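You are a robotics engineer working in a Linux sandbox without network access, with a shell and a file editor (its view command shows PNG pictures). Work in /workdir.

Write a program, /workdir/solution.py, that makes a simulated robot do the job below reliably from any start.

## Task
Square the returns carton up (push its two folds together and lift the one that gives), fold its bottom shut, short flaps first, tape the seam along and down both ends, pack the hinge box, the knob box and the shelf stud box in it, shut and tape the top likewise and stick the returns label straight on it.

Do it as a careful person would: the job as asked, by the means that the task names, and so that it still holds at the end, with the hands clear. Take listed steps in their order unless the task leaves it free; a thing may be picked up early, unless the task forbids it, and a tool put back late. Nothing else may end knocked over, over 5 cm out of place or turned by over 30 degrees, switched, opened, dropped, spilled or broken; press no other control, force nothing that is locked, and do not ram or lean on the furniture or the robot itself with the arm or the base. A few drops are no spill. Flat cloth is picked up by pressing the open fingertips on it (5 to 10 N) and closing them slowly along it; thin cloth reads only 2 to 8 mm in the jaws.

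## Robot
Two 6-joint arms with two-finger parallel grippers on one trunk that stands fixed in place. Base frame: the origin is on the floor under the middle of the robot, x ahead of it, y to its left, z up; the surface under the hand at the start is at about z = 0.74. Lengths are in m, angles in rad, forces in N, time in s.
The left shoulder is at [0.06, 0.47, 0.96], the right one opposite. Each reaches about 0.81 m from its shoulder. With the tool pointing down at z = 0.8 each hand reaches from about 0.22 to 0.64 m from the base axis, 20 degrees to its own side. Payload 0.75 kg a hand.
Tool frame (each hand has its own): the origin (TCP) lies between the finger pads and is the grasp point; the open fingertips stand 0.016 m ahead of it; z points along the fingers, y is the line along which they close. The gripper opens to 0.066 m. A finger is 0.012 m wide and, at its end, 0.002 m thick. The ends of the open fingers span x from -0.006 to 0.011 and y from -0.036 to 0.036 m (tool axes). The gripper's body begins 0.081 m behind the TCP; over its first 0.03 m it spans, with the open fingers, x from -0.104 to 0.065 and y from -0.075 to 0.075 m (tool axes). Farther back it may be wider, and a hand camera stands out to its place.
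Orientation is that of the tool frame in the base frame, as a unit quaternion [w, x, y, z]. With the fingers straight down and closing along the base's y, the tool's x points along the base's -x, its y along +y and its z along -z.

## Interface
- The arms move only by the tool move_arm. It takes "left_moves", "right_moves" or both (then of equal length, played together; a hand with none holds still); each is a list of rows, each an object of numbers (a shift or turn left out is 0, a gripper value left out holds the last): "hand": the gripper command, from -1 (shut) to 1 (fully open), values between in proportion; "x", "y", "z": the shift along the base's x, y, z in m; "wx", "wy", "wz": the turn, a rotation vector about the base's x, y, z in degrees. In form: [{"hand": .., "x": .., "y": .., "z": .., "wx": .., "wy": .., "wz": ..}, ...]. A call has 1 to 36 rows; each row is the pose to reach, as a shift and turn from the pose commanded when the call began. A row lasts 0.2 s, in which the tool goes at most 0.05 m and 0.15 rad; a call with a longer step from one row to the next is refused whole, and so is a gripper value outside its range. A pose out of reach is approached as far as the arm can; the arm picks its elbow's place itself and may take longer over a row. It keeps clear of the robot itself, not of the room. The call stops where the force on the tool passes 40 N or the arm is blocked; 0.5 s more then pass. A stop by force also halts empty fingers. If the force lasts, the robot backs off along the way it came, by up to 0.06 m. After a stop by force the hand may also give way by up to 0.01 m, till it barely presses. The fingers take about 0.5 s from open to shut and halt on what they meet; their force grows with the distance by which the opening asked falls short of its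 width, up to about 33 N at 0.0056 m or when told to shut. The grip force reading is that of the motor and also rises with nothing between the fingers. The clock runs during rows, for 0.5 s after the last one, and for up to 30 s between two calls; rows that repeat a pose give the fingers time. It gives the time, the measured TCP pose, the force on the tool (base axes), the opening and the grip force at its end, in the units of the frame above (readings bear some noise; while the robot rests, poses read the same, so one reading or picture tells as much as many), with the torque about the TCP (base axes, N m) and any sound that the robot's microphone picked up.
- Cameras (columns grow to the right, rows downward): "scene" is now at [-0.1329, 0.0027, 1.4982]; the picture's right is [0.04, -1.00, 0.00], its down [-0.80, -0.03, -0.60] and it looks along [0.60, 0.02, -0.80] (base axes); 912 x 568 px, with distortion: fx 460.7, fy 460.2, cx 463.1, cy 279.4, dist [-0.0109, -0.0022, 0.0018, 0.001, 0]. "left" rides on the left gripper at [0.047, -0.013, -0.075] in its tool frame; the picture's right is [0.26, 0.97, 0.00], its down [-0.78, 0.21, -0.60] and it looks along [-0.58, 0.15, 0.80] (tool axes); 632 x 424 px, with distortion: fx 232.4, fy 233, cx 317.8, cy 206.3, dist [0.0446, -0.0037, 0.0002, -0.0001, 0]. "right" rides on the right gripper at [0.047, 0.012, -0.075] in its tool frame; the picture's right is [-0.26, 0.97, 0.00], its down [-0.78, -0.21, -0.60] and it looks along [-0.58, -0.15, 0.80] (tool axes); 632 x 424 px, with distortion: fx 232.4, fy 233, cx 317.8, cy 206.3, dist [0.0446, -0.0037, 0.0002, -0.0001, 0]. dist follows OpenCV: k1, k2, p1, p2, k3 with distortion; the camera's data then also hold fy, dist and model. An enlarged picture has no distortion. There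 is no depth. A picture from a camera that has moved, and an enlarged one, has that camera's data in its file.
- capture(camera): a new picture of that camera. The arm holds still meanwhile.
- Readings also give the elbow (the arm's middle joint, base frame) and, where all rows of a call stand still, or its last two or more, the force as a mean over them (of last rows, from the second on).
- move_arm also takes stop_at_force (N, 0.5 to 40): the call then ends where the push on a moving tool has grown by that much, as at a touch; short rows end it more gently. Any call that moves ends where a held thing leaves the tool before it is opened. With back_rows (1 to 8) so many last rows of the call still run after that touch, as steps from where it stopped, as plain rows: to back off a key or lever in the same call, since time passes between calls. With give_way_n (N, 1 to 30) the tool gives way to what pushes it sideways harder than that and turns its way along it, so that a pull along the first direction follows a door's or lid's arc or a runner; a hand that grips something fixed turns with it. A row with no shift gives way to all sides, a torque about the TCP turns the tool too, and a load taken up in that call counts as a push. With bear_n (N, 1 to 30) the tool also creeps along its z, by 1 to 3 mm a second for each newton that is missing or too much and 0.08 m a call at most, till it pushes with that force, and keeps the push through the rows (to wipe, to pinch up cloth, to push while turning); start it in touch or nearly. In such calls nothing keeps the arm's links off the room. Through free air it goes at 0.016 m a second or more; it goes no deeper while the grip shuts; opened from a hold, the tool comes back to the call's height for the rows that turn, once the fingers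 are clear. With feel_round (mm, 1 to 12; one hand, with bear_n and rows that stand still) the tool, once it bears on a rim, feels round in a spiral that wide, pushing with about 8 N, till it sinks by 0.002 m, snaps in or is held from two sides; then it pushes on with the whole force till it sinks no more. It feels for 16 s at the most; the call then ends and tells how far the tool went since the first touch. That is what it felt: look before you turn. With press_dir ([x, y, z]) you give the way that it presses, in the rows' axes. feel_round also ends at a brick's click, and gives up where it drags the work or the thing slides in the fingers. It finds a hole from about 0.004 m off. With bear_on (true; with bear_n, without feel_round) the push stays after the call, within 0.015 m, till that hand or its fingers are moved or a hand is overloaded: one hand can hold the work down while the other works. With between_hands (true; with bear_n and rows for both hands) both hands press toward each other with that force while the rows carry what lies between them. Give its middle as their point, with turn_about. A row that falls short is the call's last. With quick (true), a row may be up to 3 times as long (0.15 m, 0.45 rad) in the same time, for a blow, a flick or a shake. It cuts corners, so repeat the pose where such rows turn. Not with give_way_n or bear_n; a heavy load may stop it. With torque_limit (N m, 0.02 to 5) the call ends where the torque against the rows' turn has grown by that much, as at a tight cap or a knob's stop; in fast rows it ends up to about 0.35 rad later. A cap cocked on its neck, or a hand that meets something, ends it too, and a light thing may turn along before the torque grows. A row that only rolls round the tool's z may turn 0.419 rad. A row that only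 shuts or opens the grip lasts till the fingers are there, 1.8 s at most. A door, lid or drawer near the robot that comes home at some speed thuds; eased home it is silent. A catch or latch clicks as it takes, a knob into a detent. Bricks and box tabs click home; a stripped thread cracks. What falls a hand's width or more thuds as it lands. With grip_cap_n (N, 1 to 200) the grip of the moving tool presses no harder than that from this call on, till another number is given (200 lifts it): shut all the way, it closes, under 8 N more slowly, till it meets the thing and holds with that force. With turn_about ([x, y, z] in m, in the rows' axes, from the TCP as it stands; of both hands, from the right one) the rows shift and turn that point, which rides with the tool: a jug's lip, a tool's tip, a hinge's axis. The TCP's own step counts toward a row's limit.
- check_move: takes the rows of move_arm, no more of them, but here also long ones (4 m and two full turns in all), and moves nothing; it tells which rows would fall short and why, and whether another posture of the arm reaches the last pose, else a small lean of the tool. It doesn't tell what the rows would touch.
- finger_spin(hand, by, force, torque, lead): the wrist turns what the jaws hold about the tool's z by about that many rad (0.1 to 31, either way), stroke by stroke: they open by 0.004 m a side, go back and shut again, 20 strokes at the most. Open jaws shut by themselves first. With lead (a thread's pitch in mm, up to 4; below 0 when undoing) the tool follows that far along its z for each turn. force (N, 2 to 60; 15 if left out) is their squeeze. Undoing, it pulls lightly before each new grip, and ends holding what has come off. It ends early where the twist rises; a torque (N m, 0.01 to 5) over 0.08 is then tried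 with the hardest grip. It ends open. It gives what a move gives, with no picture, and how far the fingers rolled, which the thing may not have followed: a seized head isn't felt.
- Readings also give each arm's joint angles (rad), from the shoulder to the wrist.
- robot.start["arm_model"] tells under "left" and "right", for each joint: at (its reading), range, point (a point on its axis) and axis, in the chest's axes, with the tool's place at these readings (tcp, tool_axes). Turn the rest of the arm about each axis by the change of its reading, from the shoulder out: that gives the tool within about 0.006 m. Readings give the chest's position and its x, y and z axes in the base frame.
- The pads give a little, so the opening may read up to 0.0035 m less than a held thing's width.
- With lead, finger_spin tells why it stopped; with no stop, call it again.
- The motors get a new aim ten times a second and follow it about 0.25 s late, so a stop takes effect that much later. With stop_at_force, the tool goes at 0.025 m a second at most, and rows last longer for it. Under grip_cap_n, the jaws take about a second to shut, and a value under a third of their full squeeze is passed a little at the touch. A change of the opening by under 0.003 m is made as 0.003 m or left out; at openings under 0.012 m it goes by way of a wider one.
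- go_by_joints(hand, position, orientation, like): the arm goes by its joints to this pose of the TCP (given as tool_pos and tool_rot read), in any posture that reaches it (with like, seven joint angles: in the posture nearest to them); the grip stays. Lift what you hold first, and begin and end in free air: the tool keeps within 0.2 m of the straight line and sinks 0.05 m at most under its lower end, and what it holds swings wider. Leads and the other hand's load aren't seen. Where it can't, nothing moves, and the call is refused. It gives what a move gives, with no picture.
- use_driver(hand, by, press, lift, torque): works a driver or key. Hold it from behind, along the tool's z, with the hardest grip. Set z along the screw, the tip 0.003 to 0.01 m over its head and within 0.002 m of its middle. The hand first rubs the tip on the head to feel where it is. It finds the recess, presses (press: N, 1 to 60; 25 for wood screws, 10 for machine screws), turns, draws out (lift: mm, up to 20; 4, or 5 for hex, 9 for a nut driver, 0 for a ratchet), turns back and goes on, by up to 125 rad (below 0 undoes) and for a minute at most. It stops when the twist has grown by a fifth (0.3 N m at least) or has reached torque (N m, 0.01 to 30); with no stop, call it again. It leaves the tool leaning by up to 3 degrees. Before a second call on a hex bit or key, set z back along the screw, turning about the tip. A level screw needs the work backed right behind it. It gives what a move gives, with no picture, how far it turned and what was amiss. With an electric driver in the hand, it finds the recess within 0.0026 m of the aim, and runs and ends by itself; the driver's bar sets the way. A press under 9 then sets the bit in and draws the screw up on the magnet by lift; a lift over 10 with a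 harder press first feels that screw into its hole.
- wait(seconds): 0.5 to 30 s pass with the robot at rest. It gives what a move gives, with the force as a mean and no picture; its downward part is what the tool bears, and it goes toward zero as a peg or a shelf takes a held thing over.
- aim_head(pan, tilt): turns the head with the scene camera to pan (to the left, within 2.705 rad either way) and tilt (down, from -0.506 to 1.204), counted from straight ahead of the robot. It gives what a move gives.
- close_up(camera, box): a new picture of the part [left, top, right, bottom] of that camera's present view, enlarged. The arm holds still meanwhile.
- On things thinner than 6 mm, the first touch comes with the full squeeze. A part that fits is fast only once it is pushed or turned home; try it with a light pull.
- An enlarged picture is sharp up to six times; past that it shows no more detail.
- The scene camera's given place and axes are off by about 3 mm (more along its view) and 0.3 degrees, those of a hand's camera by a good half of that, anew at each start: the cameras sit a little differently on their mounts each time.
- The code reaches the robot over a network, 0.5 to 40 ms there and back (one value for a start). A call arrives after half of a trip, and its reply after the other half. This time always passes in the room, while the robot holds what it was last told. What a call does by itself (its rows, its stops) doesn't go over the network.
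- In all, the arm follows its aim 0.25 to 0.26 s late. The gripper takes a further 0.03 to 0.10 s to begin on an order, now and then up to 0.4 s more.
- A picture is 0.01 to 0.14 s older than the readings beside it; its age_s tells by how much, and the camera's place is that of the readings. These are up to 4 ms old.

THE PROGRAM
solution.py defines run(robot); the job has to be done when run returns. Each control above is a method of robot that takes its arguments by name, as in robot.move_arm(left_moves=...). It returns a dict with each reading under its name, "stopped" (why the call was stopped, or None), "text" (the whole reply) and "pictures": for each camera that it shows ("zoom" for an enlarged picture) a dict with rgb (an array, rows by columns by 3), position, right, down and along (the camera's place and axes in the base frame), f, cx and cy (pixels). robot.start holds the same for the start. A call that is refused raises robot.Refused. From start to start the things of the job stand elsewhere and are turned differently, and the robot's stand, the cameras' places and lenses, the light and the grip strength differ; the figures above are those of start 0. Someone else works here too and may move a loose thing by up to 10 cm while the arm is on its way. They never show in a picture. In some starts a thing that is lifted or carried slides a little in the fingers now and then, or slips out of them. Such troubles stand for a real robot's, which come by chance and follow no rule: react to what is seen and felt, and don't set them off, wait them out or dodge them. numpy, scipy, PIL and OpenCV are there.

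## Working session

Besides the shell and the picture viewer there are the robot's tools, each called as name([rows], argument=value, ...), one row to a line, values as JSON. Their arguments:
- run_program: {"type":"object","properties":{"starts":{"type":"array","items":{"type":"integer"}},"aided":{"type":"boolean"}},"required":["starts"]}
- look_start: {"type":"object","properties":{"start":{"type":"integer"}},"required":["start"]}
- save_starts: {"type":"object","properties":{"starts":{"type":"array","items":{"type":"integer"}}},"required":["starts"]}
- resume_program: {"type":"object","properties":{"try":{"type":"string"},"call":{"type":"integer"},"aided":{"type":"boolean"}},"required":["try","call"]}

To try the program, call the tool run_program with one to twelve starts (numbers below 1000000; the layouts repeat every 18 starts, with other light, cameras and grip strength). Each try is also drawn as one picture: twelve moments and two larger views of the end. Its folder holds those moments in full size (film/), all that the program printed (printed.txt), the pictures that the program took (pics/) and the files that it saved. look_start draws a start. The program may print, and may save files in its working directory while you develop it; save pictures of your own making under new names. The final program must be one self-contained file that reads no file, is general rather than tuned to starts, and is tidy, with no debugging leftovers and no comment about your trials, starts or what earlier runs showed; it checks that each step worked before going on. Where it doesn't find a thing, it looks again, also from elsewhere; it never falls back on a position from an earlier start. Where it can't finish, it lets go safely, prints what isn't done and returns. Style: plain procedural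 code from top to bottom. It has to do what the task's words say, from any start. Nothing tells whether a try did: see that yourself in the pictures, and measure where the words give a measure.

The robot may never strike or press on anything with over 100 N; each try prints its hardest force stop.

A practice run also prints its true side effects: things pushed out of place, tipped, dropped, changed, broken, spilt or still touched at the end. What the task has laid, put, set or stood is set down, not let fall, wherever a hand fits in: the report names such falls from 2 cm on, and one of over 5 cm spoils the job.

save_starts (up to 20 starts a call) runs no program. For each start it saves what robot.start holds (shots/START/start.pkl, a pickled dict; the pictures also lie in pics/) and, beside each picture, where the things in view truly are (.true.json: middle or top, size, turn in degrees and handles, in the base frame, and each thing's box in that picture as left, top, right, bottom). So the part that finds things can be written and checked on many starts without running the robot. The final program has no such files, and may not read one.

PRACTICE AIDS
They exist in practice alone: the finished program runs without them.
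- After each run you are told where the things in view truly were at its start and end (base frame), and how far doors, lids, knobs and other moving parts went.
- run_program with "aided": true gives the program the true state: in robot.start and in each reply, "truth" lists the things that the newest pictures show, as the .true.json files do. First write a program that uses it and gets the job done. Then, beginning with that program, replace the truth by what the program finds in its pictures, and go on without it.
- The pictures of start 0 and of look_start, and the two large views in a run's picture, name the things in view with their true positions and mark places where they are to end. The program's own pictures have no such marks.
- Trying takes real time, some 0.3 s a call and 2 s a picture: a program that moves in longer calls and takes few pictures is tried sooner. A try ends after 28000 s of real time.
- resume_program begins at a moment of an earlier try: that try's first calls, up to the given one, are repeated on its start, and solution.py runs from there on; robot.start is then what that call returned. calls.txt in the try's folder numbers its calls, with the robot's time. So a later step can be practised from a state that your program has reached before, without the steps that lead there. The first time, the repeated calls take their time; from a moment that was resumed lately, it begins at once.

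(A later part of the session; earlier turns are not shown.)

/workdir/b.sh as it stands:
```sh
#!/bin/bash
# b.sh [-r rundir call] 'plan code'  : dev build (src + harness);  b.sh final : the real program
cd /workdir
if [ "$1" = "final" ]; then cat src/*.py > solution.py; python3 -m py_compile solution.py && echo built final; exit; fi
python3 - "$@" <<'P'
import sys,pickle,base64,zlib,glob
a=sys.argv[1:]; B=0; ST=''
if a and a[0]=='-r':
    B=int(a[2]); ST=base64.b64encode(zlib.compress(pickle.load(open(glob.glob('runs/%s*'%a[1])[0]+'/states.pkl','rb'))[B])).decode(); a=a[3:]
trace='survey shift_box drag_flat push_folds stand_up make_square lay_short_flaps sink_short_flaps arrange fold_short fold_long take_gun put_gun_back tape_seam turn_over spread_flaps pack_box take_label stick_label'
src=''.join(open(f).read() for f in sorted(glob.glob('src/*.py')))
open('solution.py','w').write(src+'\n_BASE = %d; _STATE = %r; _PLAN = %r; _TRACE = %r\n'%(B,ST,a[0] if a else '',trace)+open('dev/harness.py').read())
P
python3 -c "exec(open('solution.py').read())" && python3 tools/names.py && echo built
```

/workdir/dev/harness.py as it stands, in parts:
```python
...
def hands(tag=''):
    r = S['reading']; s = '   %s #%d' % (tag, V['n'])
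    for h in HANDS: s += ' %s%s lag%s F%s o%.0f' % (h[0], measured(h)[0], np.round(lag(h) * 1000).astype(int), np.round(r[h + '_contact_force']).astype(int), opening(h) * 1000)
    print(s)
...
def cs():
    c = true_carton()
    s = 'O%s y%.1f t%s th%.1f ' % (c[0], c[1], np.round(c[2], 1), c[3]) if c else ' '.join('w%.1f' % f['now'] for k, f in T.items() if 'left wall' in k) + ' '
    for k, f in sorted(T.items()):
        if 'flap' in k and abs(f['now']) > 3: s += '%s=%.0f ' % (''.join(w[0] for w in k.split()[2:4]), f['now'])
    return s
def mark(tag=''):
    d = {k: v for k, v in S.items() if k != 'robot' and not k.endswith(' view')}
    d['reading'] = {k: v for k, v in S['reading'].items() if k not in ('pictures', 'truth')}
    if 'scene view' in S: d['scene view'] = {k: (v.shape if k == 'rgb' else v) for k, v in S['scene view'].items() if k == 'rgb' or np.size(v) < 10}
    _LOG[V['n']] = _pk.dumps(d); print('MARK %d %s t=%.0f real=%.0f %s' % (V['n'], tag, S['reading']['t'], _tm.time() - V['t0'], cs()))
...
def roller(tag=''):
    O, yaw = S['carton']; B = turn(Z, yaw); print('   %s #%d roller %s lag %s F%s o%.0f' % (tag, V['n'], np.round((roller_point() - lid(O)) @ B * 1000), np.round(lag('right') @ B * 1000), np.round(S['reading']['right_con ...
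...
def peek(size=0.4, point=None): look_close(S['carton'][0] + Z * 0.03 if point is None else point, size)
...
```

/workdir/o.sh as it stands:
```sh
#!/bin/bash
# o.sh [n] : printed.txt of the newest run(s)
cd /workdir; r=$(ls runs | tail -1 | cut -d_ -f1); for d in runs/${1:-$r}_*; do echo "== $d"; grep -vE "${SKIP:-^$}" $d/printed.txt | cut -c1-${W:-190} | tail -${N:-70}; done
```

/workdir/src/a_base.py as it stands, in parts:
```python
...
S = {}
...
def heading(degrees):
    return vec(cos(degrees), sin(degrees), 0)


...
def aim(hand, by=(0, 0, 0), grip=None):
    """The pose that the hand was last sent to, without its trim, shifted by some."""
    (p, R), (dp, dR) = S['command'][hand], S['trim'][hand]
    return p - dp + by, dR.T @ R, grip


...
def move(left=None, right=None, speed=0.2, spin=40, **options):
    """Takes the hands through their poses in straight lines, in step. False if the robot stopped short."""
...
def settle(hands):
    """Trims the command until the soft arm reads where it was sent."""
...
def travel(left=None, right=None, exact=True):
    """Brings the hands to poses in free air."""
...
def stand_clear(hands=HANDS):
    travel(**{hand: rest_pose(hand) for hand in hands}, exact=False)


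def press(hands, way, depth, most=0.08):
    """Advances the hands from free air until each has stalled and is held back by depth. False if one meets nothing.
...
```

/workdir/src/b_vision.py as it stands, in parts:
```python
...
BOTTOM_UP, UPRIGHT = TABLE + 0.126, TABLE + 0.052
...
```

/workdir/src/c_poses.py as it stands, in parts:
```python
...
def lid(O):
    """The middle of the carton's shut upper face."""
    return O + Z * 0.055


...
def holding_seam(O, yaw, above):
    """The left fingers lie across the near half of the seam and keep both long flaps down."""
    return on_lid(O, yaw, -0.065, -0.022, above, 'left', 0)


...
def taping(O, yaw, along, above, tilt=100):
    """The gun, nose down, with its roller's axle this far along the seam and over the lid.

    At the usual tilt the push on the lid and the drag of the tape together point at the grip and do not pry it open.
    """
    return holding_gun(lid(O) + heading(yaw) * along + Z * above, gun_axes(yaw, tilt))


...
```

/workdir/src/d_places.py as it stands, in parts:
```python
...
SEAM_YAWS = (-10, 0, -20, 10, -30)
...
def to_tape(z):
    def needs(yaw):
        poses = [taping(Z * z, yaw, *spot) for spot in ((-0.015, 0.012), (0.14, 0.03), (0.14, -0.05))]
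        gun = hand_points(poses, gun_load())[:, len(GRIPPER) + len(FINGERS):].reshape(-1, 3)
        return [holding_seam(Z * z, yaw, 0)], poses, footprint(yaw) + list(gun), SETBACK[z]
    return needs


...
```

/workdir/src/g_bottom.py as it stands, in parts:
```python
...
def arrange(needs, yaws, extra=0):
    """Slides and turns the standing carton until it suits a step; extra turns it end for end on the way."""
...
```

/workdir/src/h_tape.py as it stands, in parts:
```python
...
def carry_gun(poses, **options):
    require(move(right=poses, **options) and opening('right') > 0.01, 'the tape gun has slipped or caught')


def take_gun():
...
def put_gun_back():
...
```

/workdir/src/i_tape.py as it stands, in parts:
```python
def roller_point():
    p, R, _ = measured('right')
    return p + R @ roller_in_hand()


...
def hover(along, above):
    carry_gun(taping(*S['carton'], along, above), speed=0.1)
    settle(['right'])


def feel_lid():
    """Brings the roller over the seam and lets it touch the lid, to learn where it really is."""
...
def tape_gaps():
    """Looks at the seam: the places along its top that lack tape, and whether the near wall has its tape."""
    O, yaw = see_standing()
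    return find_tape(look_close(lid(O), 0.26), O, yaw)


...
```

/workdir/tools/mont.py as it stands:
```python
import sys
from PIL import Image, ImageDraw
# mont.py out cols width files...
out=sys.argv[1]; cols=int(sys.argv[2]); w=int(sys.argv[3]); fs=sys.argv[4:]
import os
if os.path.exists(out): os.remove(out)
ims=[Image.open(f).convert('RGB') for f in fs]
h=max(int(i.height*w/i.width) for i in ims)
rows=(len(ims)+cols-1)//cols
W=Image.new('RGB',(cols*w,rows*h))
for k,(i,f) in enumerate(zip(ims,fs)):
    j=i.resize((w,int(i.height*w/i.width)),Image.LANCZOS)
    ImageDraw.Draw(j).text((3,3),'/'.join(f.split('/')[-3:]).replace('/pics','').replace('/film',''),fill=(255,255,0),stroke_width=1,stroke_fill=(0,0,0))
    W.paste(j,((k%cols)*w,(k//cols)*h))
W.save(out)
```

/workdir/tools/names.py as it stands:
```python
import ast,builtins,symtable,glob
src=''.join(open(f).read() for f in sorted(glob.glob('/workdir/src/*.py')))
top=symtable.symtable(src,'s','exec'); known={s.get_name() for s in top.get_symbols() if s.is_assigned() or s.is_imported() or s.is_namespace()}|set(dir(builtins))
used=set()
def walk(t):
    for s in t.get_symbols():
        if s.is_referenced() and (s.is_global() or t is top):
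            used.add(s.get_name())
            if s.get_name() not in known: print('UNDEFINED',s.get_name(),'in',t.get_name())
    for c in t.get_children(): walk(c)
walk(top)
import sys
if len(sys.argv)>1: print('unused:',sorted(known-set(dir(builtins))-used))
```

resume_program(try="088_start0", call=300, aided=true)

```text
start 0: the program ran to its end; ended at 532 s after 95 calls; force stops 0; side effects: none; picture: runs/089_start0/film.png
truly, at the start (base frame, m): returns carton middle [0.375, -0.132, 0.742], turned -90.0 degrees; hinge box middle [0.338, 0.208, 0.759], turned -56.0 degrees; returns carton inside top [0.331, -0.133, 0.818], turned -90.0 degrees; knob box middle [0.325, 0.058, 0.759], turned 24.0 degrees; shelf stud box middle [0.531, 0.038, 0.754], turned 117.0 degrees; returns label middle [0.523, 0.204, 0.815], turned -117.0 degrees; returns carton left wall middle [0.375, -0.097, 0.748], turned to 2.0 degrees (shut 90.0, open 0.0); returns carton left bottom flap middle [0.29, -0.098, 0.748], turned to 0.0 degrees (shut 90.0, open 0.0); returns carton front bottom flap middle [0.287, -0.133, 0.742], turned to 0.0 degrees (shut 90.0, open 0.0); label feeder middle [0.546, 0.193, 0.777], turned -117.0 degrees; returns carton left top flap middle [0.46, -0.097, 0.748], turned to 0.0 degrees (shut 90.0, open 0.0); returns carton front top flap middle [0.464, -0.132, 0.742], turned to 0.0 degrees (shut 90.0, open 0.0); returns carton back wall middle [0.376, -0.282, 0.751], turned to 178.0 degrees (shut 90.0, open 0.0); returns carton back bottom flap middle [0.288, -0.283, 0.751], turned to 0.0 degrees (shut 90.0, open 0.0); returns carton back top flap middle [0.465, -0.282, 0.751], turned to 0.0 degrees (shut 90.0, open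 0.0)
truly, at the end (base frame, m): returns carton middle [0.386, 0.021, 0.866], turned 174.0 degrees; hinge box middle [0.337, 0.245, 0.759], turned -151.0 degrees; returns carton inside top [0.378, -0.056, 0.911], turned 174.0 degrees; knob box middle [0.294, 0.341, 0.759], turned -150.0 degrees; shelf stud box middle [0.593, 0.322, 0.754], turned 149.0 degrees; returns label middle [0.523, 0.204, 0.815], turned -117.0 degrees; blue tape gun middle [0.502, -0.544, 0.769], turned 10.0 degrees
truly, parts that move: returns carton left wall turns from 90 (shut) to 0 (open) degrees: 2 at the start, 2 to 87.4 on the way, 87.4 at the end; returns carton left bottom flap turns from 90 (shut) to 0 (open) degrees: 0 at the start, 0 to 93.2 on the way, 93.1 at the end; returns carton front bottom flap turns from 90 (shut) to 0 (open) degrees: 0 at the start, 0 to 90.4 on the way, 90.4 at the end; returns carton left top flap turns from 90 (shut) to 0 (open) degrees: 0 at the start, -1.3 to 0 on the way, -1.2 at the end; returns carton front top flap turns from 90 (shut) to 0 (open) degrees: 0 at the start, -1.4 to 2.5 on the way, -1.4 at the end; returns carton back wall turns from 90 (shut) to 0 (open) degrees: 178 at the start, 92.6 to 178 on the way, 92.6 at the end; returns carton back bottom flap turns from 90 (shut) to 0 (open) degrees: 0 at the start, 0 to 90.4 on the way, 90.3 at the end; returns carton back top flap turns from 90 (shut) to 0 (open) degrees: 0 at the start, 0 to 1.4 on the way, 1.4 at the end
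   sight #301 roller [-14.  10.   8.] turn [-0.  2. -2.]
   sight #304 roller [-14.  12.  10.] turn [-0.  2. -3.]
   sight #317 roller [-5.  1.  6.] turn [-0.  2. -2.]
    #321 roller [64. -1. 37.] lag [-2.  4. 31.] F[ 5.  4. -4.] o22
    #332 roller [43.  2.  3.] lag [-0.  0.  8.] F[4. 2. 3.] o22
    #333 roller [31.  0. -3.] lag [-0.  1.  8.] F[4. 3. 3.] o23
    #334 roller [21.  0. -6.] lag [-2.  1.  5.] F[5. 3. 4.] o23
    #335 roller [19. -2. -6.] lag [-12.   3.   3.] F[6. 2. 4.] o23
    #336 roller [11. -1. -3.] lag [-16.   4.   0.] F[6. 1. 7.] o23
    #337 roller [-1.  0.  0.] lag [-17.   3.  -1.] F[8. 2. 7.] o22
    #338 roller [-4. -0.  1.] lag [-20.   3.   2.] F[8. 3. 5.] o22
   rolled #338 roller [-4. -0.  1.] lag [-20.   3.   2.] F[8. 3. 5.] o22
    #339 roller [ 3. -1. 49.] lag [ 4.  4. 28.] F[-1. -0. -6.] o22
   carton #341 [ 0.392 -0.062] -14.7 [] m0.92 err [ 1. -3.] 0.3  th87.4 bb=90 fb=90 lb=93 rb=92 
   tape #342 ..#.####.# near wall False
MARK 342 top t=461 real=50 O[ 0.391 -0.059  0.866] y-15.0 t[-0. -0. -1.] th87.4 bb=90 fb=90 lb=93 rb=92 
   sight #346 roller [-9. -4. 11.] turn [ 0.  3. -0.]
   sight #360 roller [ -1. -23.   8.] turn [0. 2. 4.]
   gun [ 0.503 -0.546] 9 no truth 1
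MARK 371 put_gun_back t=493 real=94 O[ 0.391 -0.059  0.866] y-15.0 t[-0. -0. -1.] th87.4 bb=90 fb=90 lb=93 rb=92 
   carton #374 [ 0.391 -0.061] -14.7 [] m0.97   
   tape #375 ....###### near wall False
MARK 375 half t=499 real=99  
   carton #376 [ 0.391 -0.061] -14.6 [] m0.97   
   choose to_turn [ 0.39 -0.06] 0 40
   choose to_tape [ 0.39 -0.06] -10 40
   carton #381 [ 0.39  -0.054] -45.5 [] m0.96 err [ 2. -3.] -0.5  th87.4 bb=90 fb=90 lb=93 rb=92 
   carton #386 [ 0.339 -0.01 ] -132.3 [] m0.99 err [ 1. -2.] -0.3  th87.4 bb=90 fb=90 lb=93 rb=92 
   carton #391 [ 0.375 -0.058] -186.5 [] m0.97 err [ 0. -3.] -0.5  th87.4 bb=90 fb=90 lb=93 rb=92 
MARK 391 arrange t=527 real=125 O[ 0.375 -0.055  0.866] y174.0 t[-0. -0. -1.] th87.4 bb=90 fb=90 lb=93 rb=92 
   carton #393 [ 0.375 -0.058] -6.5 [] m0.97   
   tape #394 ######.... near wall False
MARK 394 turned t=531 real=129
```

```bash
cd /workdir && ls runs/089_start0/pics | grep png | tr '\n' ' '; d=runs/089_start0/pics; f=($(ls $d/*zoom.png)); python3 tools/mont.py m.png 3 560 ${f[0]} ${f[2]} ${f[4]} ${f[10]} ${f[13]} ${f[16]}
```

```text
347_zoom.png 348_zoom.png 351_zoom.png 365_zoom.png 390_zoom.png 391_zoom.png 395_zoom.png 409_zoom.png 421_zoom.png 424_zoom.png 425_zoom.png 426_zoom.png 432_zoom.png 437_zoom.png 442_zoom.png 444_zoom.png 445_zoom.png 446_zoom.png 
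```

View /workdir/m.png

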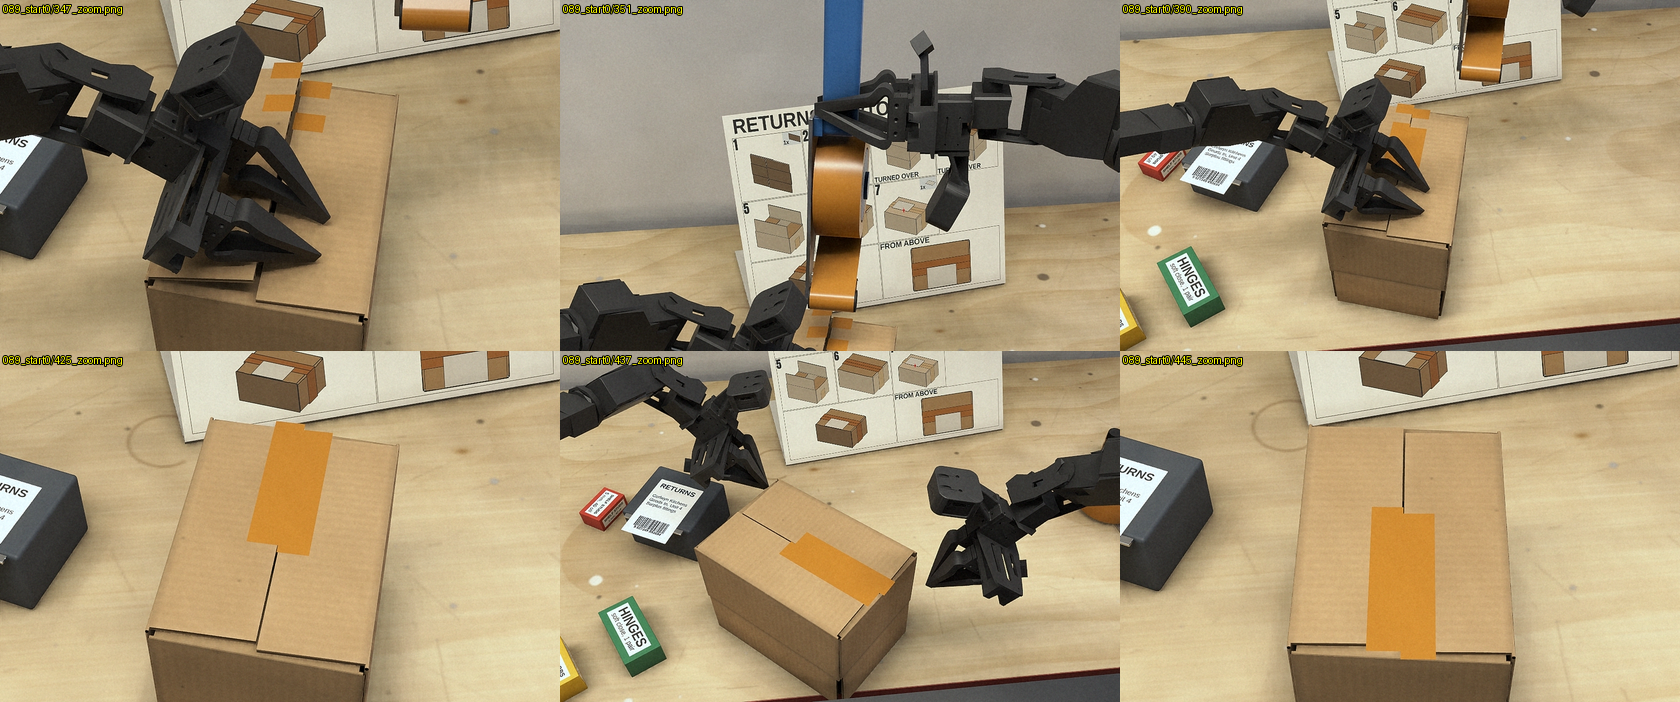

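```bash
cd /workdir && cat > dev/w1.py <<'P'
V["keep"]=1
_g=grip
def grip(hands,command,force=200): return _g(hands,command,CAP if force==200 else force)
def wall(tilt,deep):
    O,yaw=S['carton']; u=heading(yaw); n=heading(yaw+90)
    carry_gun(taping(O,yaw,0.15,0.04,tilt),speed=0.1); carry_gun(taping(O,yaw,0.15,-0.002,tilt),speed=0.1); settle(['right']); roller('hover')
    for k in range(int(round((0.0245+deep)/0.007))):
        miss=lid(O)-Z*0.002-roller_point()
        carry_gun(aim('right',-u*0.007+n*0.6*(miss@n)+Z*0.5*miss[2]),speed=0.05); roller('in')
    for k in range(12):
        miss=lid(O)-Z*0.048-roller_point()
        if miss[2]>-0.004: break
        carry_gun(aim('right',n*0.6*(miss@n)+Z*max(miss[2],-0.012)),speed=0.05); roller('down')
    peek(0.4,lid(O)+u*0.12+Z*0.08); print(cs())
    carry_gun([taping(O,yaw,0.16,-0.045,tilt),taping(O,yaw,0.16,0.06,tilt)],speed=0.1)
def finish():
    put_gun_back(); move(left=aim("left", Z * 0.07)); S["busy"]["left"]=None; stand_clear(); tape_gaps()
    arrange(to_tape(BOTTOM_UP), SEAM_YAWS, -180); stand_clear(); tape_gaps(); mark("turned")
def begin():
    travel(left=holding_seam(*S['carton'], 0.025)); press(['left'], -Z, 0.016); S['busy']['left']='seam'; hands('hold')
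    take_gun(); feel_lid(); hover(0.07,0.04); mark('felt')
P
./b.sh -r 089 394 "$(cat dev/w1.py)
CAP=21; begin(); wall(118,0.03); finish()"
```

```text
built
```

resume_program(try="089_start0", call=394, aided=true)

```text
start 0: the program ran to its end; ended at 594 s after 57 calls; force stops 1, the hardest at 42 N; side effects: rt gun is still touched; picture: runs/090_start0/film.png
truly, at the start (base frame, m): returns carton middle [0.375, -0.132, 0.742], turned -90.0 degrees; hinge box middle [0.338, 0.208, 0.759], turned -56.0 degrees; returns carton inside top [0.331, -0.133, 0.818], turned -90.0 degrees; knob box middle [0.325, 0.058, 0.759], turned 24.0 degrees; shelf stud box middle [0.531, 0.038, 0.754], turned 117.0 degrees; returns label middle [0.523, 0.204, 0.815], turned -117.0 degrees; returns carton left wall middle [0.375, -0.097, 0.748], turned to 2.0 degrees (shut 90.0, open 0.0); returns carton left bottom flap middle [0.29, -0.098, 0.748], turned to 0.0 degrees (shut 90.0, open 0.0); returns carton front bottom flap middle [0.287, -0.133, 0.742], turned to 0.0 degrees (shut 90.0, open 0.0); label feeder middle [0.546, 0.193, 0.777], turned -117.0 degrees; returns carton left top flap middle [0.46, -0.097, 0.748], turned to 0.0 degrees (shut 90.0, open 0.0); returns carton front top flap middle [0.464, -0.132, 0.742], turned to 0.0 degrees (shut 90.0, open 0.0); returns carton back wall middle [0.376, -0.282, 0.751], turned to 178.0 degrees (shut 90.0, open 0.0); returns carton back bottom flap middle [0.288, -0.283, 0.751], turned to 0.0 degrees (shut 90.0, open 0.0); returns carton back top flap middle [0.465, -0.282, 0.751], turned to 0.0 degrees (shut 90.0, open 0.0)
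truly, at the end (base frame, m): returns carton middle [0.385, 0.026, 0.866], turned 176.0 degrees; hinge box middle [0.337, 0.245, 0.759], turned -151.0 degrees; returns carton inside top [0.379, -0.051, 0.911], turned 176.0 degrees; knob box middle [0.294, 0.341, 0.759], turned -150.0 degrees; shelf stud box middle [0.593, 0.322, 0.754], turned 149.0 degrees; returns label middle [0.523, 0.204, 0.815], turned -117.0 degrees; returns carton right bottom flap middle [0.302, -0.047, 0.912], turned to 91.7 degrees (shut 90.0, open 0.0); returns carton back bottom flap middle [0.37, -0.089, 0.917], turned to 90.4 degrees (shut 90.0, open 0.0); blue tape gun middle [0.642, -0.109, 0.949], turned 173.0 degrees; returns carton right wall middle [0.264, -0.043, 0.866], turned to 87.4 degrees (shut 90.0, open 0.0); returns carton front bottom flap middle [0.382, -0.013, 0.917], turned to 90.3 degrees (shut 90.0, open 0.0); returns carton back wall middle [0.367, -0.127, 0.866], turned to 92.6 degrees (shut 90.0, open 0.0); returns carton left bottom flap middle [0.45, -0.054, 0.911], turned to 93.1 degrees (shut 90.0, open 0.0); returns carton right top flap middle [0.264, -0.043, 0.782], turned to -1.1 degrees (shut 90.0, open 0.0); returns carton back top flap middle [0.367, -0.126, 0.778], turned to 1.0 degrees (shut 90.0, open 0.0); returns carton left wall middle [0.488, -0.059, 0.866], turned to 87.4 degrees (shut 90.0, open 0.0)
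truly, parts that move: returns carton left wall turns from 90 (shut) to 0 (open) degrees: 2 at the start, 2 to 87.4 on the way, 87.4 at the end; returns carton left bottom flap turns from 90 (shut) to 0 (open) degrees: 0 at the start, 0 to 93.2 on the way, 93.1 at the end; returns carton front bottom flap turns from 90 (shut) to 0 (open) degrees: 0 at the start, 0 to 90.4 on the way, 90.3 at the end; returns carton left top flap turns from 90 (shut) to 0 (open) degrees: 0 at the start, -1.3 to 0 on the way, -1.2 at the end; returns carton front top flap turns from 90 (shut) to 0 (open) degrees: 0 at the start, -1.4 to 2.5 on the way, -0.8 at the end; returns carton back wall turns from 90 (shut) to 0 (open) degrees: 178 at the start, 92.6 to 178 on the way, 92.6 at the end; returns carton back bottom flap turns from 90 (shut) to 0 (open) degrees: 0 at the start, 0 to 90.4 on the way, 90.4 at the end; returns carton back top flap turns from 90 (shut) to 0 (open) degrees: 0 at the start, 0 to 1.4 on the way, 1 at the end
   hold #402 l[ 0.312 -0.073  0.936] lag[ -3   9 -24] F[ 0 -1 11] o33 r[ 0.281 -0.623  1.022] lag[ 0 -2  8] F[ 0  1 -2] o66
   gun [ 0.499 -0.548] 9 err [ 2. -3.] -0.6 1
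MARK 409 take_gun t=556 real=24 O[ 0.38  -0.056  0.866] y174.0 t[-0. -0. -1.] th87.4 bb=90 fb=90 lb=93 rb=92 
   sight #413 roller [-3.  1. -4.] turn [ 0. -1. -0.]
   sight #426 roller [ 2. -8. -4.] turn [-0. -1.  1.]
MARK 429 felt t=573 real=47 O[ 0.38  -0.055  0.866] y174.0 t[-0. -0. -1.] th87.4 bb=90 fb=90 lb=93 rb=92 
   hover #433 roller [152.  -2.  -4.] lag [-2.  7. 24.] F[ 2.  1. -3.] o22
   in #434 roller [144.  -1. -18.] lag [-0.  7. 40.] F[10.  5. -5.] o22
   in #435 roller [136.   1.  -9.] lag [ 0.  6. 39.] F[10.  5. -5.] o22
   in #436 roller [130.   1.  -6.] lag [-1.  5. 39.] F[10.  5. -4.] o22
   in #437 roller [127.  -2.  -4.] lag [-5.  7. 39.] F[10.  5. -4.] o22
   in #438 roller [124.  -3.  -2.] lag [-8. 10. 38.] F[11.  4. -5.] o22
   in #439 roller [120.  -4.  -1.] lag [-12.  13.  38.] F[11.  3. -5.] o22
   in #440 roller [114.  -1.  -2.] lag [-13.  12.  38.] F[11.  3. -4.] o23
   in #441 roller [109.  -1.  -0.] lag [-15.  13.  36.] F[12.  4. -4.] o23
   down #442 roller [108.  -0.  -8.] lag [-14.  12.  32.] F[ 8.  3. -4.] o23
   down #443 roller [108.   0. -13.] lag [-14.  12.  25.] F[ 7.  2. -3.] o23
   down #444 roller [107.  -1. -23.] lag [-12.  13.  23.] F[ 6.  1. -3.] o23
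   down #445 roller [106.   0. -30.] lag [-12.  12.  18.] F[ 3. -0. -3.] o23
   down #446 roller [106.  -1. -42.] lag [-12.  13.  18.] F[ 3.  0. -2.] o23
   down #447 roller [105.  -1. -49.] lag [-11.  13.  19.] F[ 1. -1. -2.] o23
O[ 0.376 -0.05   0.866] y176.0 t[-0. -0. -1.] th87.4 bb=90 fb=90 lb=93 rb=92 
   STOP #450 stopped in row 3 (right hand): the force on the tool passed its limit at 42 N (the readings are from after the stop); the commanded pose is now the measured one
  File "<string>", line 17, in finish
  File "solution.py", line 1852, in g
    r = f(*a, **k)
  File "solution.py", line 1639, in put_gun_back
    travel(right=way[-1])
    ~~~~~~^^^^^^^^^^^^^^^
  File "solution.py", line 383, in travel
    raise RuntimeError('an arm was stopped on its way')
RuntimeError: an arm was stopped on its way

   at error #450 l[ 0.312 -0.074  0.936] lag[0 0 0] F[ 0 -1  0] o33 r[ 0.662 -0.121  1.001] lag[0 0 0] F[-8 -2 -2] o22
MARK 450 error t=594 real=72 O[ 0.376 -0.05   0.866] y176.0 t[-0. -0. -1.] th87.4 bb=90 fb=90 lb=93 rb=92
```

```bash
cd /workdir && W=130 ./o.sh | head -32
```

```text
== runs/090_start0
   hold #402 l[ 0.312 -0.073  0.936] lag[ -3   9 -24] F[ 0 -1 11] o33 r[ 0.281 -0.623  1.022] lag[ 0 -2  8] F[ 0  1 -2] o66
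   gun [ 0.499 -0.548] 9 err [ 2. -3.] -0.6 1
MARK 409 take_gun t=556 real=24 O[ 0.38  -0.056  0.866] y174.0 t[-0. -0. -1.] th87.4 bb=90 fb=90 lb=93 rb=92 
   sight #413 roller [-3.  1. -4.] turn [ 0. -1. -0.]
   sight #426 roller [ 2. -8. -4.] turn [-0. -1.  1.]
MARK 429 felt t=573 real=47 O[ 0.38  -0.055  0.866] y174.0 t[-0. -0. -1.] th87.4 bb=90 fb=90 lb=93 rb=92 
   hover #433 roller [152.  -2.  -4.] lag [-2.  7. 24.] F[ 2.  1. -3.] o22
   in #434 roller [144.  -1. -18.] lag [-0.  7. 40.] F[10.  5. -5.] o22
   in #435 roller [136.   1.  -9.] lag [ 0.  6. 39.] F[10.  5. -5.] o22
   in #436 roller [130.   1.  -6.] lag [-1.  5. 39.] F[10.  5. -4.] o22
   in #437 roller [127.  -2.  -4.] lag [-5.  7. 39.] F[10.  5. -4.] o22
   in #438 roller [124.  -3.  -2.] lag [-8. 10. 38.] F[11.  4. -5.] o22
   in #439 roller [120.  -4.  -1.] lag [-12.  13.  38.] F[11.  3. -5.] o22
   in #440 roller [114.  -1.  -2.] lag [-13.  12.  38.] F[11.  3. -4.] o23
   in #441 roller [109.  -1.  -0.] lag [-15.  13.  36.] F[12.  4. -4.] o23
   down #442 roller [108.  -0.  -8.] lag [-14.  12.  32.] F[ 8.  3. -4.] o23
   down #443 roller [108.   0. -13.] lag [-14.  12.  25.] F[ 7.  2. -3.] o23
   down #444 roller [107.  -1. -23.] lag [-12.  13.  23.] F[ 6.  1. -3.] o23
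   down #445 roller [106.   0. -30.] lag [-12.  12.  18.] F[ 3. -0. -3.] o23
   down #446 roller [106.  -1. -42.] lag [-12.  13.  18.] F[ 3.  0. -2.] o23
   down #447 roller [105.  -1. -49.] lag [-11.  13.  19.] F[ 1. -1. -2.] o23
O[ 0.376 -0.05   0.866] y176.0 t[-0. -0. -1.] th87.4 bb=90 fb=90 lb=93 rb=92 
   STOP #450 stopped in row 3 (right hand): the force on the tool passed its limit at 42 N (the readings are from after the stop);
  File "<string>", line 17, in finish
  File "solution.py", line 1852, in g
    r = f(*a, **k)
  File "solution.py", line 1639, in put_gun_back
    travel(right=way[-1])
    ~~~~~~^^^^^^^^^^^^^^^
  File "solution.py", line 383, in travel
    raise RuntimeError('an arm was stopped on its way')
```

```bash
cd /workdir && ./b.sh -r 090 450 "$(cat dev/w1.py)
CAP=21; O,yaw=S['carton']; nudge(['right'],X*0.015); nudge(['right'],Z*0.1+X*0.0); hover(0.07,0.07); finish()"
```

```text
built
```

resume_program(try="090_start0", call=450, aided=true)

```text
start 0: the program ran to its end; ended at 596 s after 4 calls; force stops 2, the hardest at 47 N; side effects: rt gun is still touched; picture: runs/091_start0/film.png
truly, at the start (base frame, m): returns carton middle [0.375, -0.132, 0.742], turned -90.0 degrees; hinge box middle [0.338, 0.208, 0.759], turned -56.0 degrees; returns carton inside top [0.331, -0.133, 0.818], turned -90.0 degrees; knob box middle [0.325, 0.058, 0.759], turned 24.0 degrees; shelf stud box middle [0.531, 0.038, 0.754], turned 117.0 degrees; returns label middle [0.523, 0.204, 0.815], turned -117.0 degrees; returns carton left wall middle [0.375, -0.097, 0.748], turned to 2.0 degrees (shut 90.0, open 0.0); returns carton left bottom flap middle [0.29, -0.098, 0.748], turned to 0.0 degrees (shut 90.0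, open 0.0); returns carton front bottom flap middle [0.287, -0.133, 0.742], turned to 0.0 degrees (shut 90.0, open 0.0); label feeder middle [0.546, 0.193, 0.777], turned -117.0 degrees; returns carton left top flap middle [0.46, -0.097, 0.748], turned to 0.0 degrees (shut 90.0, open 0.0); returns carton front top flap middle [0.464, -0.132, 0.742], turned to 0.0 degrees (shut 90.0, open 0.0); returns carton back wall middle [0.376, -0.282, 0.751], turned to 178.0 degrees (shut 90.0, open 0.0); returns carton back bottom flap middle [0.288, -0.283, 0.751], turned to 0.0 degrees (shut 90.0, open 0.0); returns carton back top flap middle [0.465, -0.282, 0.751], turned to 0.0 degrees (shut 90.0, open 0.0)
truly, at the end (base frame, m): returns carton middle [0.385, 0.026, 0.866], turned 176.0 degrees; hinge box middle [0.337, 0.245, 0.759], turned -151.0 degrees; returns carton inside top [0.379, -0.051, 0.911], turned 176.0 degrees; knob box middle [0.294, 0.341, 0.759], turned -150.0 degrees; shelf stud box middle [0.593, 0.322, 0.754], turned 149.0 degrees; returns label middle [0.523, 0.204, 0.815], turned -117.0 degrees; returns carton right bottom flap middle [0.302, -0.047, 0.912], turned to 91.7 degrees (shut 90.0, open 0.0); returns carton back bottom flap middle [0.37, -0.089, 0.917], turned to 90.4 degrees (shut 90.0, open 0.0); blue tape gun middle [0.634, -0.111, 0.912], turned 180.0 degrees; returns carton right wall middle [0.264, -0.043, 0.866], turned to 87.4 degrees (shut 90.0, open 0.0); returns carton front bottom flap middle [0.382, -0.013, 0.917], turned to 90.3 degrees (shut 90.0, open 0.0); returns carton back wall middle [0.367, -0.127, 0.866], turned to 92.6 degrees (shut 90.0, open 0.0); returns carton left bottom flap middle [0.45, -0.054, 0.911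], turned to 93.1 degrees (shut 90.0, open 0.0); returns carton right top flap middle [0.264, -0.043, 0.782], turned to -1.1 degrees (shut 90.0, open 0.0); returns carton back top flap middle [0.367, -0.126, 0.778], turned to 1.0 degrees (shut 90.0, open 0.0); returns carton left wall middle [0.488, -0.059, 0.866], turned to 87.4 degrees (shut 90.0, open 0.0)
truly, parts that move: returns carton left wall turns from 90 (shut) to 0 (open) degrees: 2 at the start, 2 to 87.4 on the way, 87.4 at the end; returns carton left bottom flap turns from 90 (shut) to 0 (open) degrees: 0 at the start, 0 to 93.1 on the way, 93.1 at the end; returns carton front bottom flap turns from 90 (shut) to 0 (open) degrees: 0 at the start, 0 to 90.4 on the way, 90.3 at the end; returns carton left top flap turns from 90 (shut) to 0 (open) degrees: 0 at the start, 0 to 0 on the way, 0 at the end; returns carton front top flap turns from 90 (shut) to 0 (open) degrees: 0 at the start, -1.4 to 0 on the way, -0.8 at the end; returns carton back wall turns from 90 (shut) to 0 (open) degrees: 178 at the start, 92.6 to 178 on the way, 92.6 at the end; returns carton back bottom flap turns from 90 (shut) to 0 (open) degrees: 0 at the start, 0 to 90.4 on the way, 90.4 at the end; returns carton back top flap turns from 90 (shut) to 0 (open) degrees: 0 at the start, 0 to 1.4 on the way, 1 at the end
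   STOP #453 stopped in row 2 (right hand): the force on the tool passed its limit at 47 N (the readings are from after the stop); the commanded pose is now the measured one
    ~~~~~~~~~^^^^^^^^^^^^^^^^^^^^^^^^^^^^^^^^^^^^^^^^^^^^^^^
  File "solution.py", line 1852, in g
    r = f(*a, **k)
  File "solution.py", line 1619, in carry_gun
    require(move(right=poses, **options) and opening('right') > 0.01, 'the tape gun has slipped or caught')
    ~~~~~~~^^^^^^^^^^^^^^^^^^^^^^^^^^^^^^^^^^^^^^^^^^^^^^^^^^^^^^^^^^^^^^^^^^^^^^^^^^^^^^^^^^^^^^^^^^^^^^^^
  File "solution.py", line 1231, in require
    raise RuntimeError(trouble)
RuntimeError: the tape gun has slipped or caught

   at error #453 l[ 0.312 -0.073  0.936] lag[0 0 0] F[0 0 0] o33 r[ 0.652 -0.105  0.958] lag[0 0 0] F[-1  0 -3] o22
MARK 453 error t=596 real=3 O[ 0.376 -0.05   0.866] y176.0 t[-0. -0. -1.] th87.4 bb=90 fb=90 lb=93 rb=92
```

```bash
cd /workdir && d=runs/091_start0/pics; python3 tools/mont.py m.png 3 560 $(ls runs/090_start0/pics/*zoom.png | tail -2 | head -1) $(ls $d/*zoom.png | tail -3 | head -2)
```

```text
(no output)
```

View /workdir/m.png

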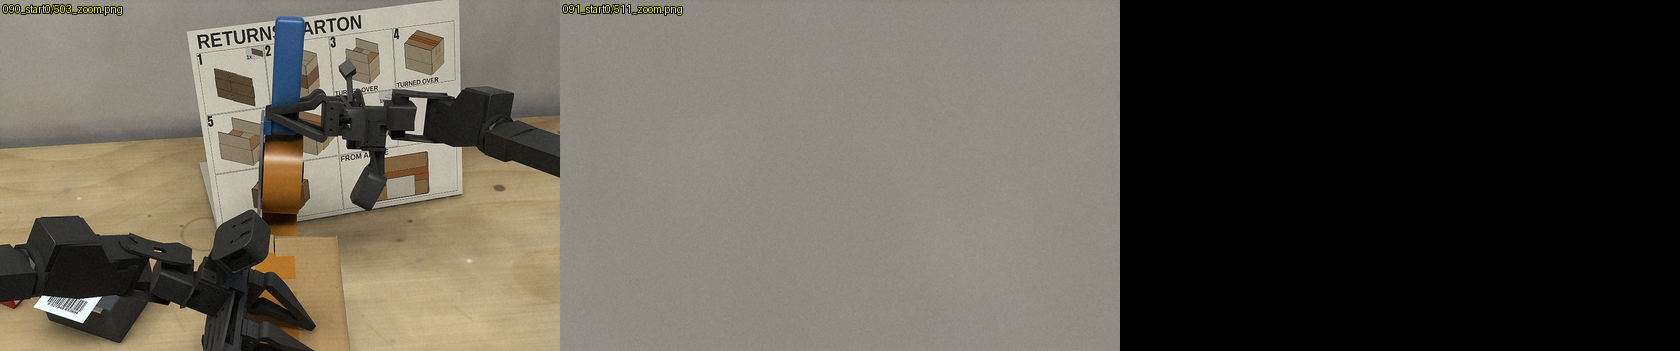

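```bash
cd /workdir && ./b.sh -r 090 450 "$(cat dev/w1.py)
CAP=21; O,yaw=S['carton']; nudge(['right'],vec(-0.012,-0.06,0.04),speed=0.05); hands(); nudge(['right'],vec(-0.03,-0.05,0.09),speed=0.08); hands(); finish()"
```

```text
built
```

resume_program(try="090_start0", call=450, aided=true)

```text
start 0: the program ran to its end; ended at 650 s after 33 calls; force stops 1, the hardest at 42 N; side effects: none; picture: runs/092_start0/film.png
truly, at the start (base frame, m): returns carton middle [0.375, -0.132, 0.742], turned -90.0 degrees; hinge box middle [0.338, 0.208, 0.759], turned -56.0 degrees; returns carton inside top [0.331, -0.133, 0.818], turned -90.0 degrees; knob box middle [0.325, 0.058, 0.759], turned 24.0 degrees; shelf stud box middle [0.531, 0.038, 0.754], turned 117.0 degrees; returns label middle [0.523, 0.204, 0.815], turned -117.0 degrees; returns carton left wall middle [0.375, -0.097, 0.748], turned to 2.0 degrees (shut 90.0, open 0.0); returns carton left bottom flap middle [0.29, -0.098, 0.748], turned to 0.0 degrees (shut 90.0, open 0.0); returns carton front bottom flap middle [0.287, -0.133, 0.742], turned to 0.0 degrees (shut 90.0, open 0.0); label feeder middle [0.546, 0.193, 0.777], turned -117.0 degrees; returns carton left top flap middle [0.46, -0.097, 0.748], turned to 0.0 degrees (shut 90.0, open 0.0); returns carton front top flap middle [0.464, -0.132, 0.742], turned to 0.0 degrees (shut 90.0, open 0.0); returns carton back wall middle [0.376, -0.282, 0.751], turned to 178.0 degrees (shut 90.0, open 0.0); returns carton back bottom flap middle [0.288, -0.283, 0.751], turned to 0.0 degrees (shut 90.0, open 0.0); returns carton back top flap middle [0.465, -0.282, 0.751], turned to 0.0 degrees (shut 90.0, open 0.0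)
truly, at the end (base frame, m): returns carton middle [0.368, -0.125, 0.866], turned -5.0 degrees; hinge box middle [0.337, 0.245, 0.759], turned -151.0 degrees; returns carton inside top [0.375, -0.048, 0.911], turned -5.0 degrees; knob box middle [0.294, 0.341, 0.759], turned -150.0 degrees; shelf stud box middle [0.593, 0.322, 0.754], turned 149.0 degrees; returns label middle [0.523, 0.204, 0.815], turned -117.0 degrees; blue tape gun middle [0.505, -0.55, 0.769], turned 8.0 degrees
truly, parts that move: returns carton left wall turns from 90 (shut) to 0 (open) degrees: 2 at the start, 2 to 87.4 on the way, 87.4 at the end; returns carton left bottom flap turns from 90 (shut) to 0 (open) degrees: 0 at the start, 0 to 93.1 on the way, 93 at the end; returns carton front bottom flap turns from 90 (shut) to 0 (open) degrees: 0 at the start, 0 to 90.3 on the way, 90.2 at the end; returns carton left top flap turns from 90 (shut) to 0 (open) degrees: 0 at the start, -1.2 to 0 on the way, -1.2 at the end; returns carton front top flap turns from 90 (shut) to 0 (open) degrees: 0 at the start, -0.8 to 1.4 on the way, 1.4 at the end; returns carton back wall turns from 90 (shut) to 0 (open) degrees: 178 at the start, 92.6 to 178 on the way, 92.6 at the end; returns carton back bottom flap turns from 90 (shut) to 0 (open) degrees: 0 at the start, 0 to 90.4 on the way, 90.3 at the end; returns carton back top flap turns from 90 (shut) to 0 (open) degrees: 0 at the start, -1.4 to 1 on the way, -1.4 at the end
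    #451 l[ 0.312 -0.073  0.936] lag[0 0 0] F[1 0 0] o33 r[ 0.646 -0.166  1.024] lag[  8 -12  14] F[10  2 -4] o22
    #452 l[ 0.312 -0.073  0.936] lag[0 0 0] F[ 1 -1  0] o33 r[ 0.621 -0.215  1.121] lag[  1 -14   8] F[ 7  0 -4] o22
   gun [ 0.507 -0.553] 8 no truth 1
MARK 460 put_gun_back t=613 real=17 O[ 0.376 -0.05   0.866] y176.0 t[-0. -0. -1.] th87.4 bb=90 fb=90 lb=93 rb=92 
   carton #463 [ 0.376 -0.053] -4.7 [] m0.98   
   tape #464 ######.#.. near wall False
   carton #465 [ 0.375 -0.053] -4.8 [] m0.98   
   choose to_turn [ 0.38 -0.05] 0 30
   choose to_tape [ 0.38 -0.05] -10 30
   carton #469 [ 0.381 -0.047] -47.4 [] m0.95 err [ 2. -3.] -0.4  th87.4 bb=90 fb=90 lb=93 rb=92 
   carton #474 [ 0.34  -0.007] -133.2 [] m0.98 err [-0. -3.] -0.2  th87.4 bb=90 fb=90 lb=93 rb=92 
   carton #479 [ 0.38  -0.051] -185.4 [] m0.96 err [ 1. -2.] -0.4  th87.4 bb=90 fb=90 lb=93 rb=92 
MARK 479 arrange t=646 real=45 O[ 0.378 -0.049  0.866] y-5.0 t[-0. -0. -1.] th87.4 bb=90 fb=90 lb=93 rb=92 
   carton #481 [ 0.379 -0.051] -5.3 [] m0.97   
   tape #482 .##.###### near wall False
MARK 482 turned t=650 real=48
```

```bash
cd /workdir && d=runs/092_start0/pics; python3 tools/mont.py m.png 2 600 $(ls $d/*zoom.png | tail -3 | head -2)
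```

```text
(no output)
```

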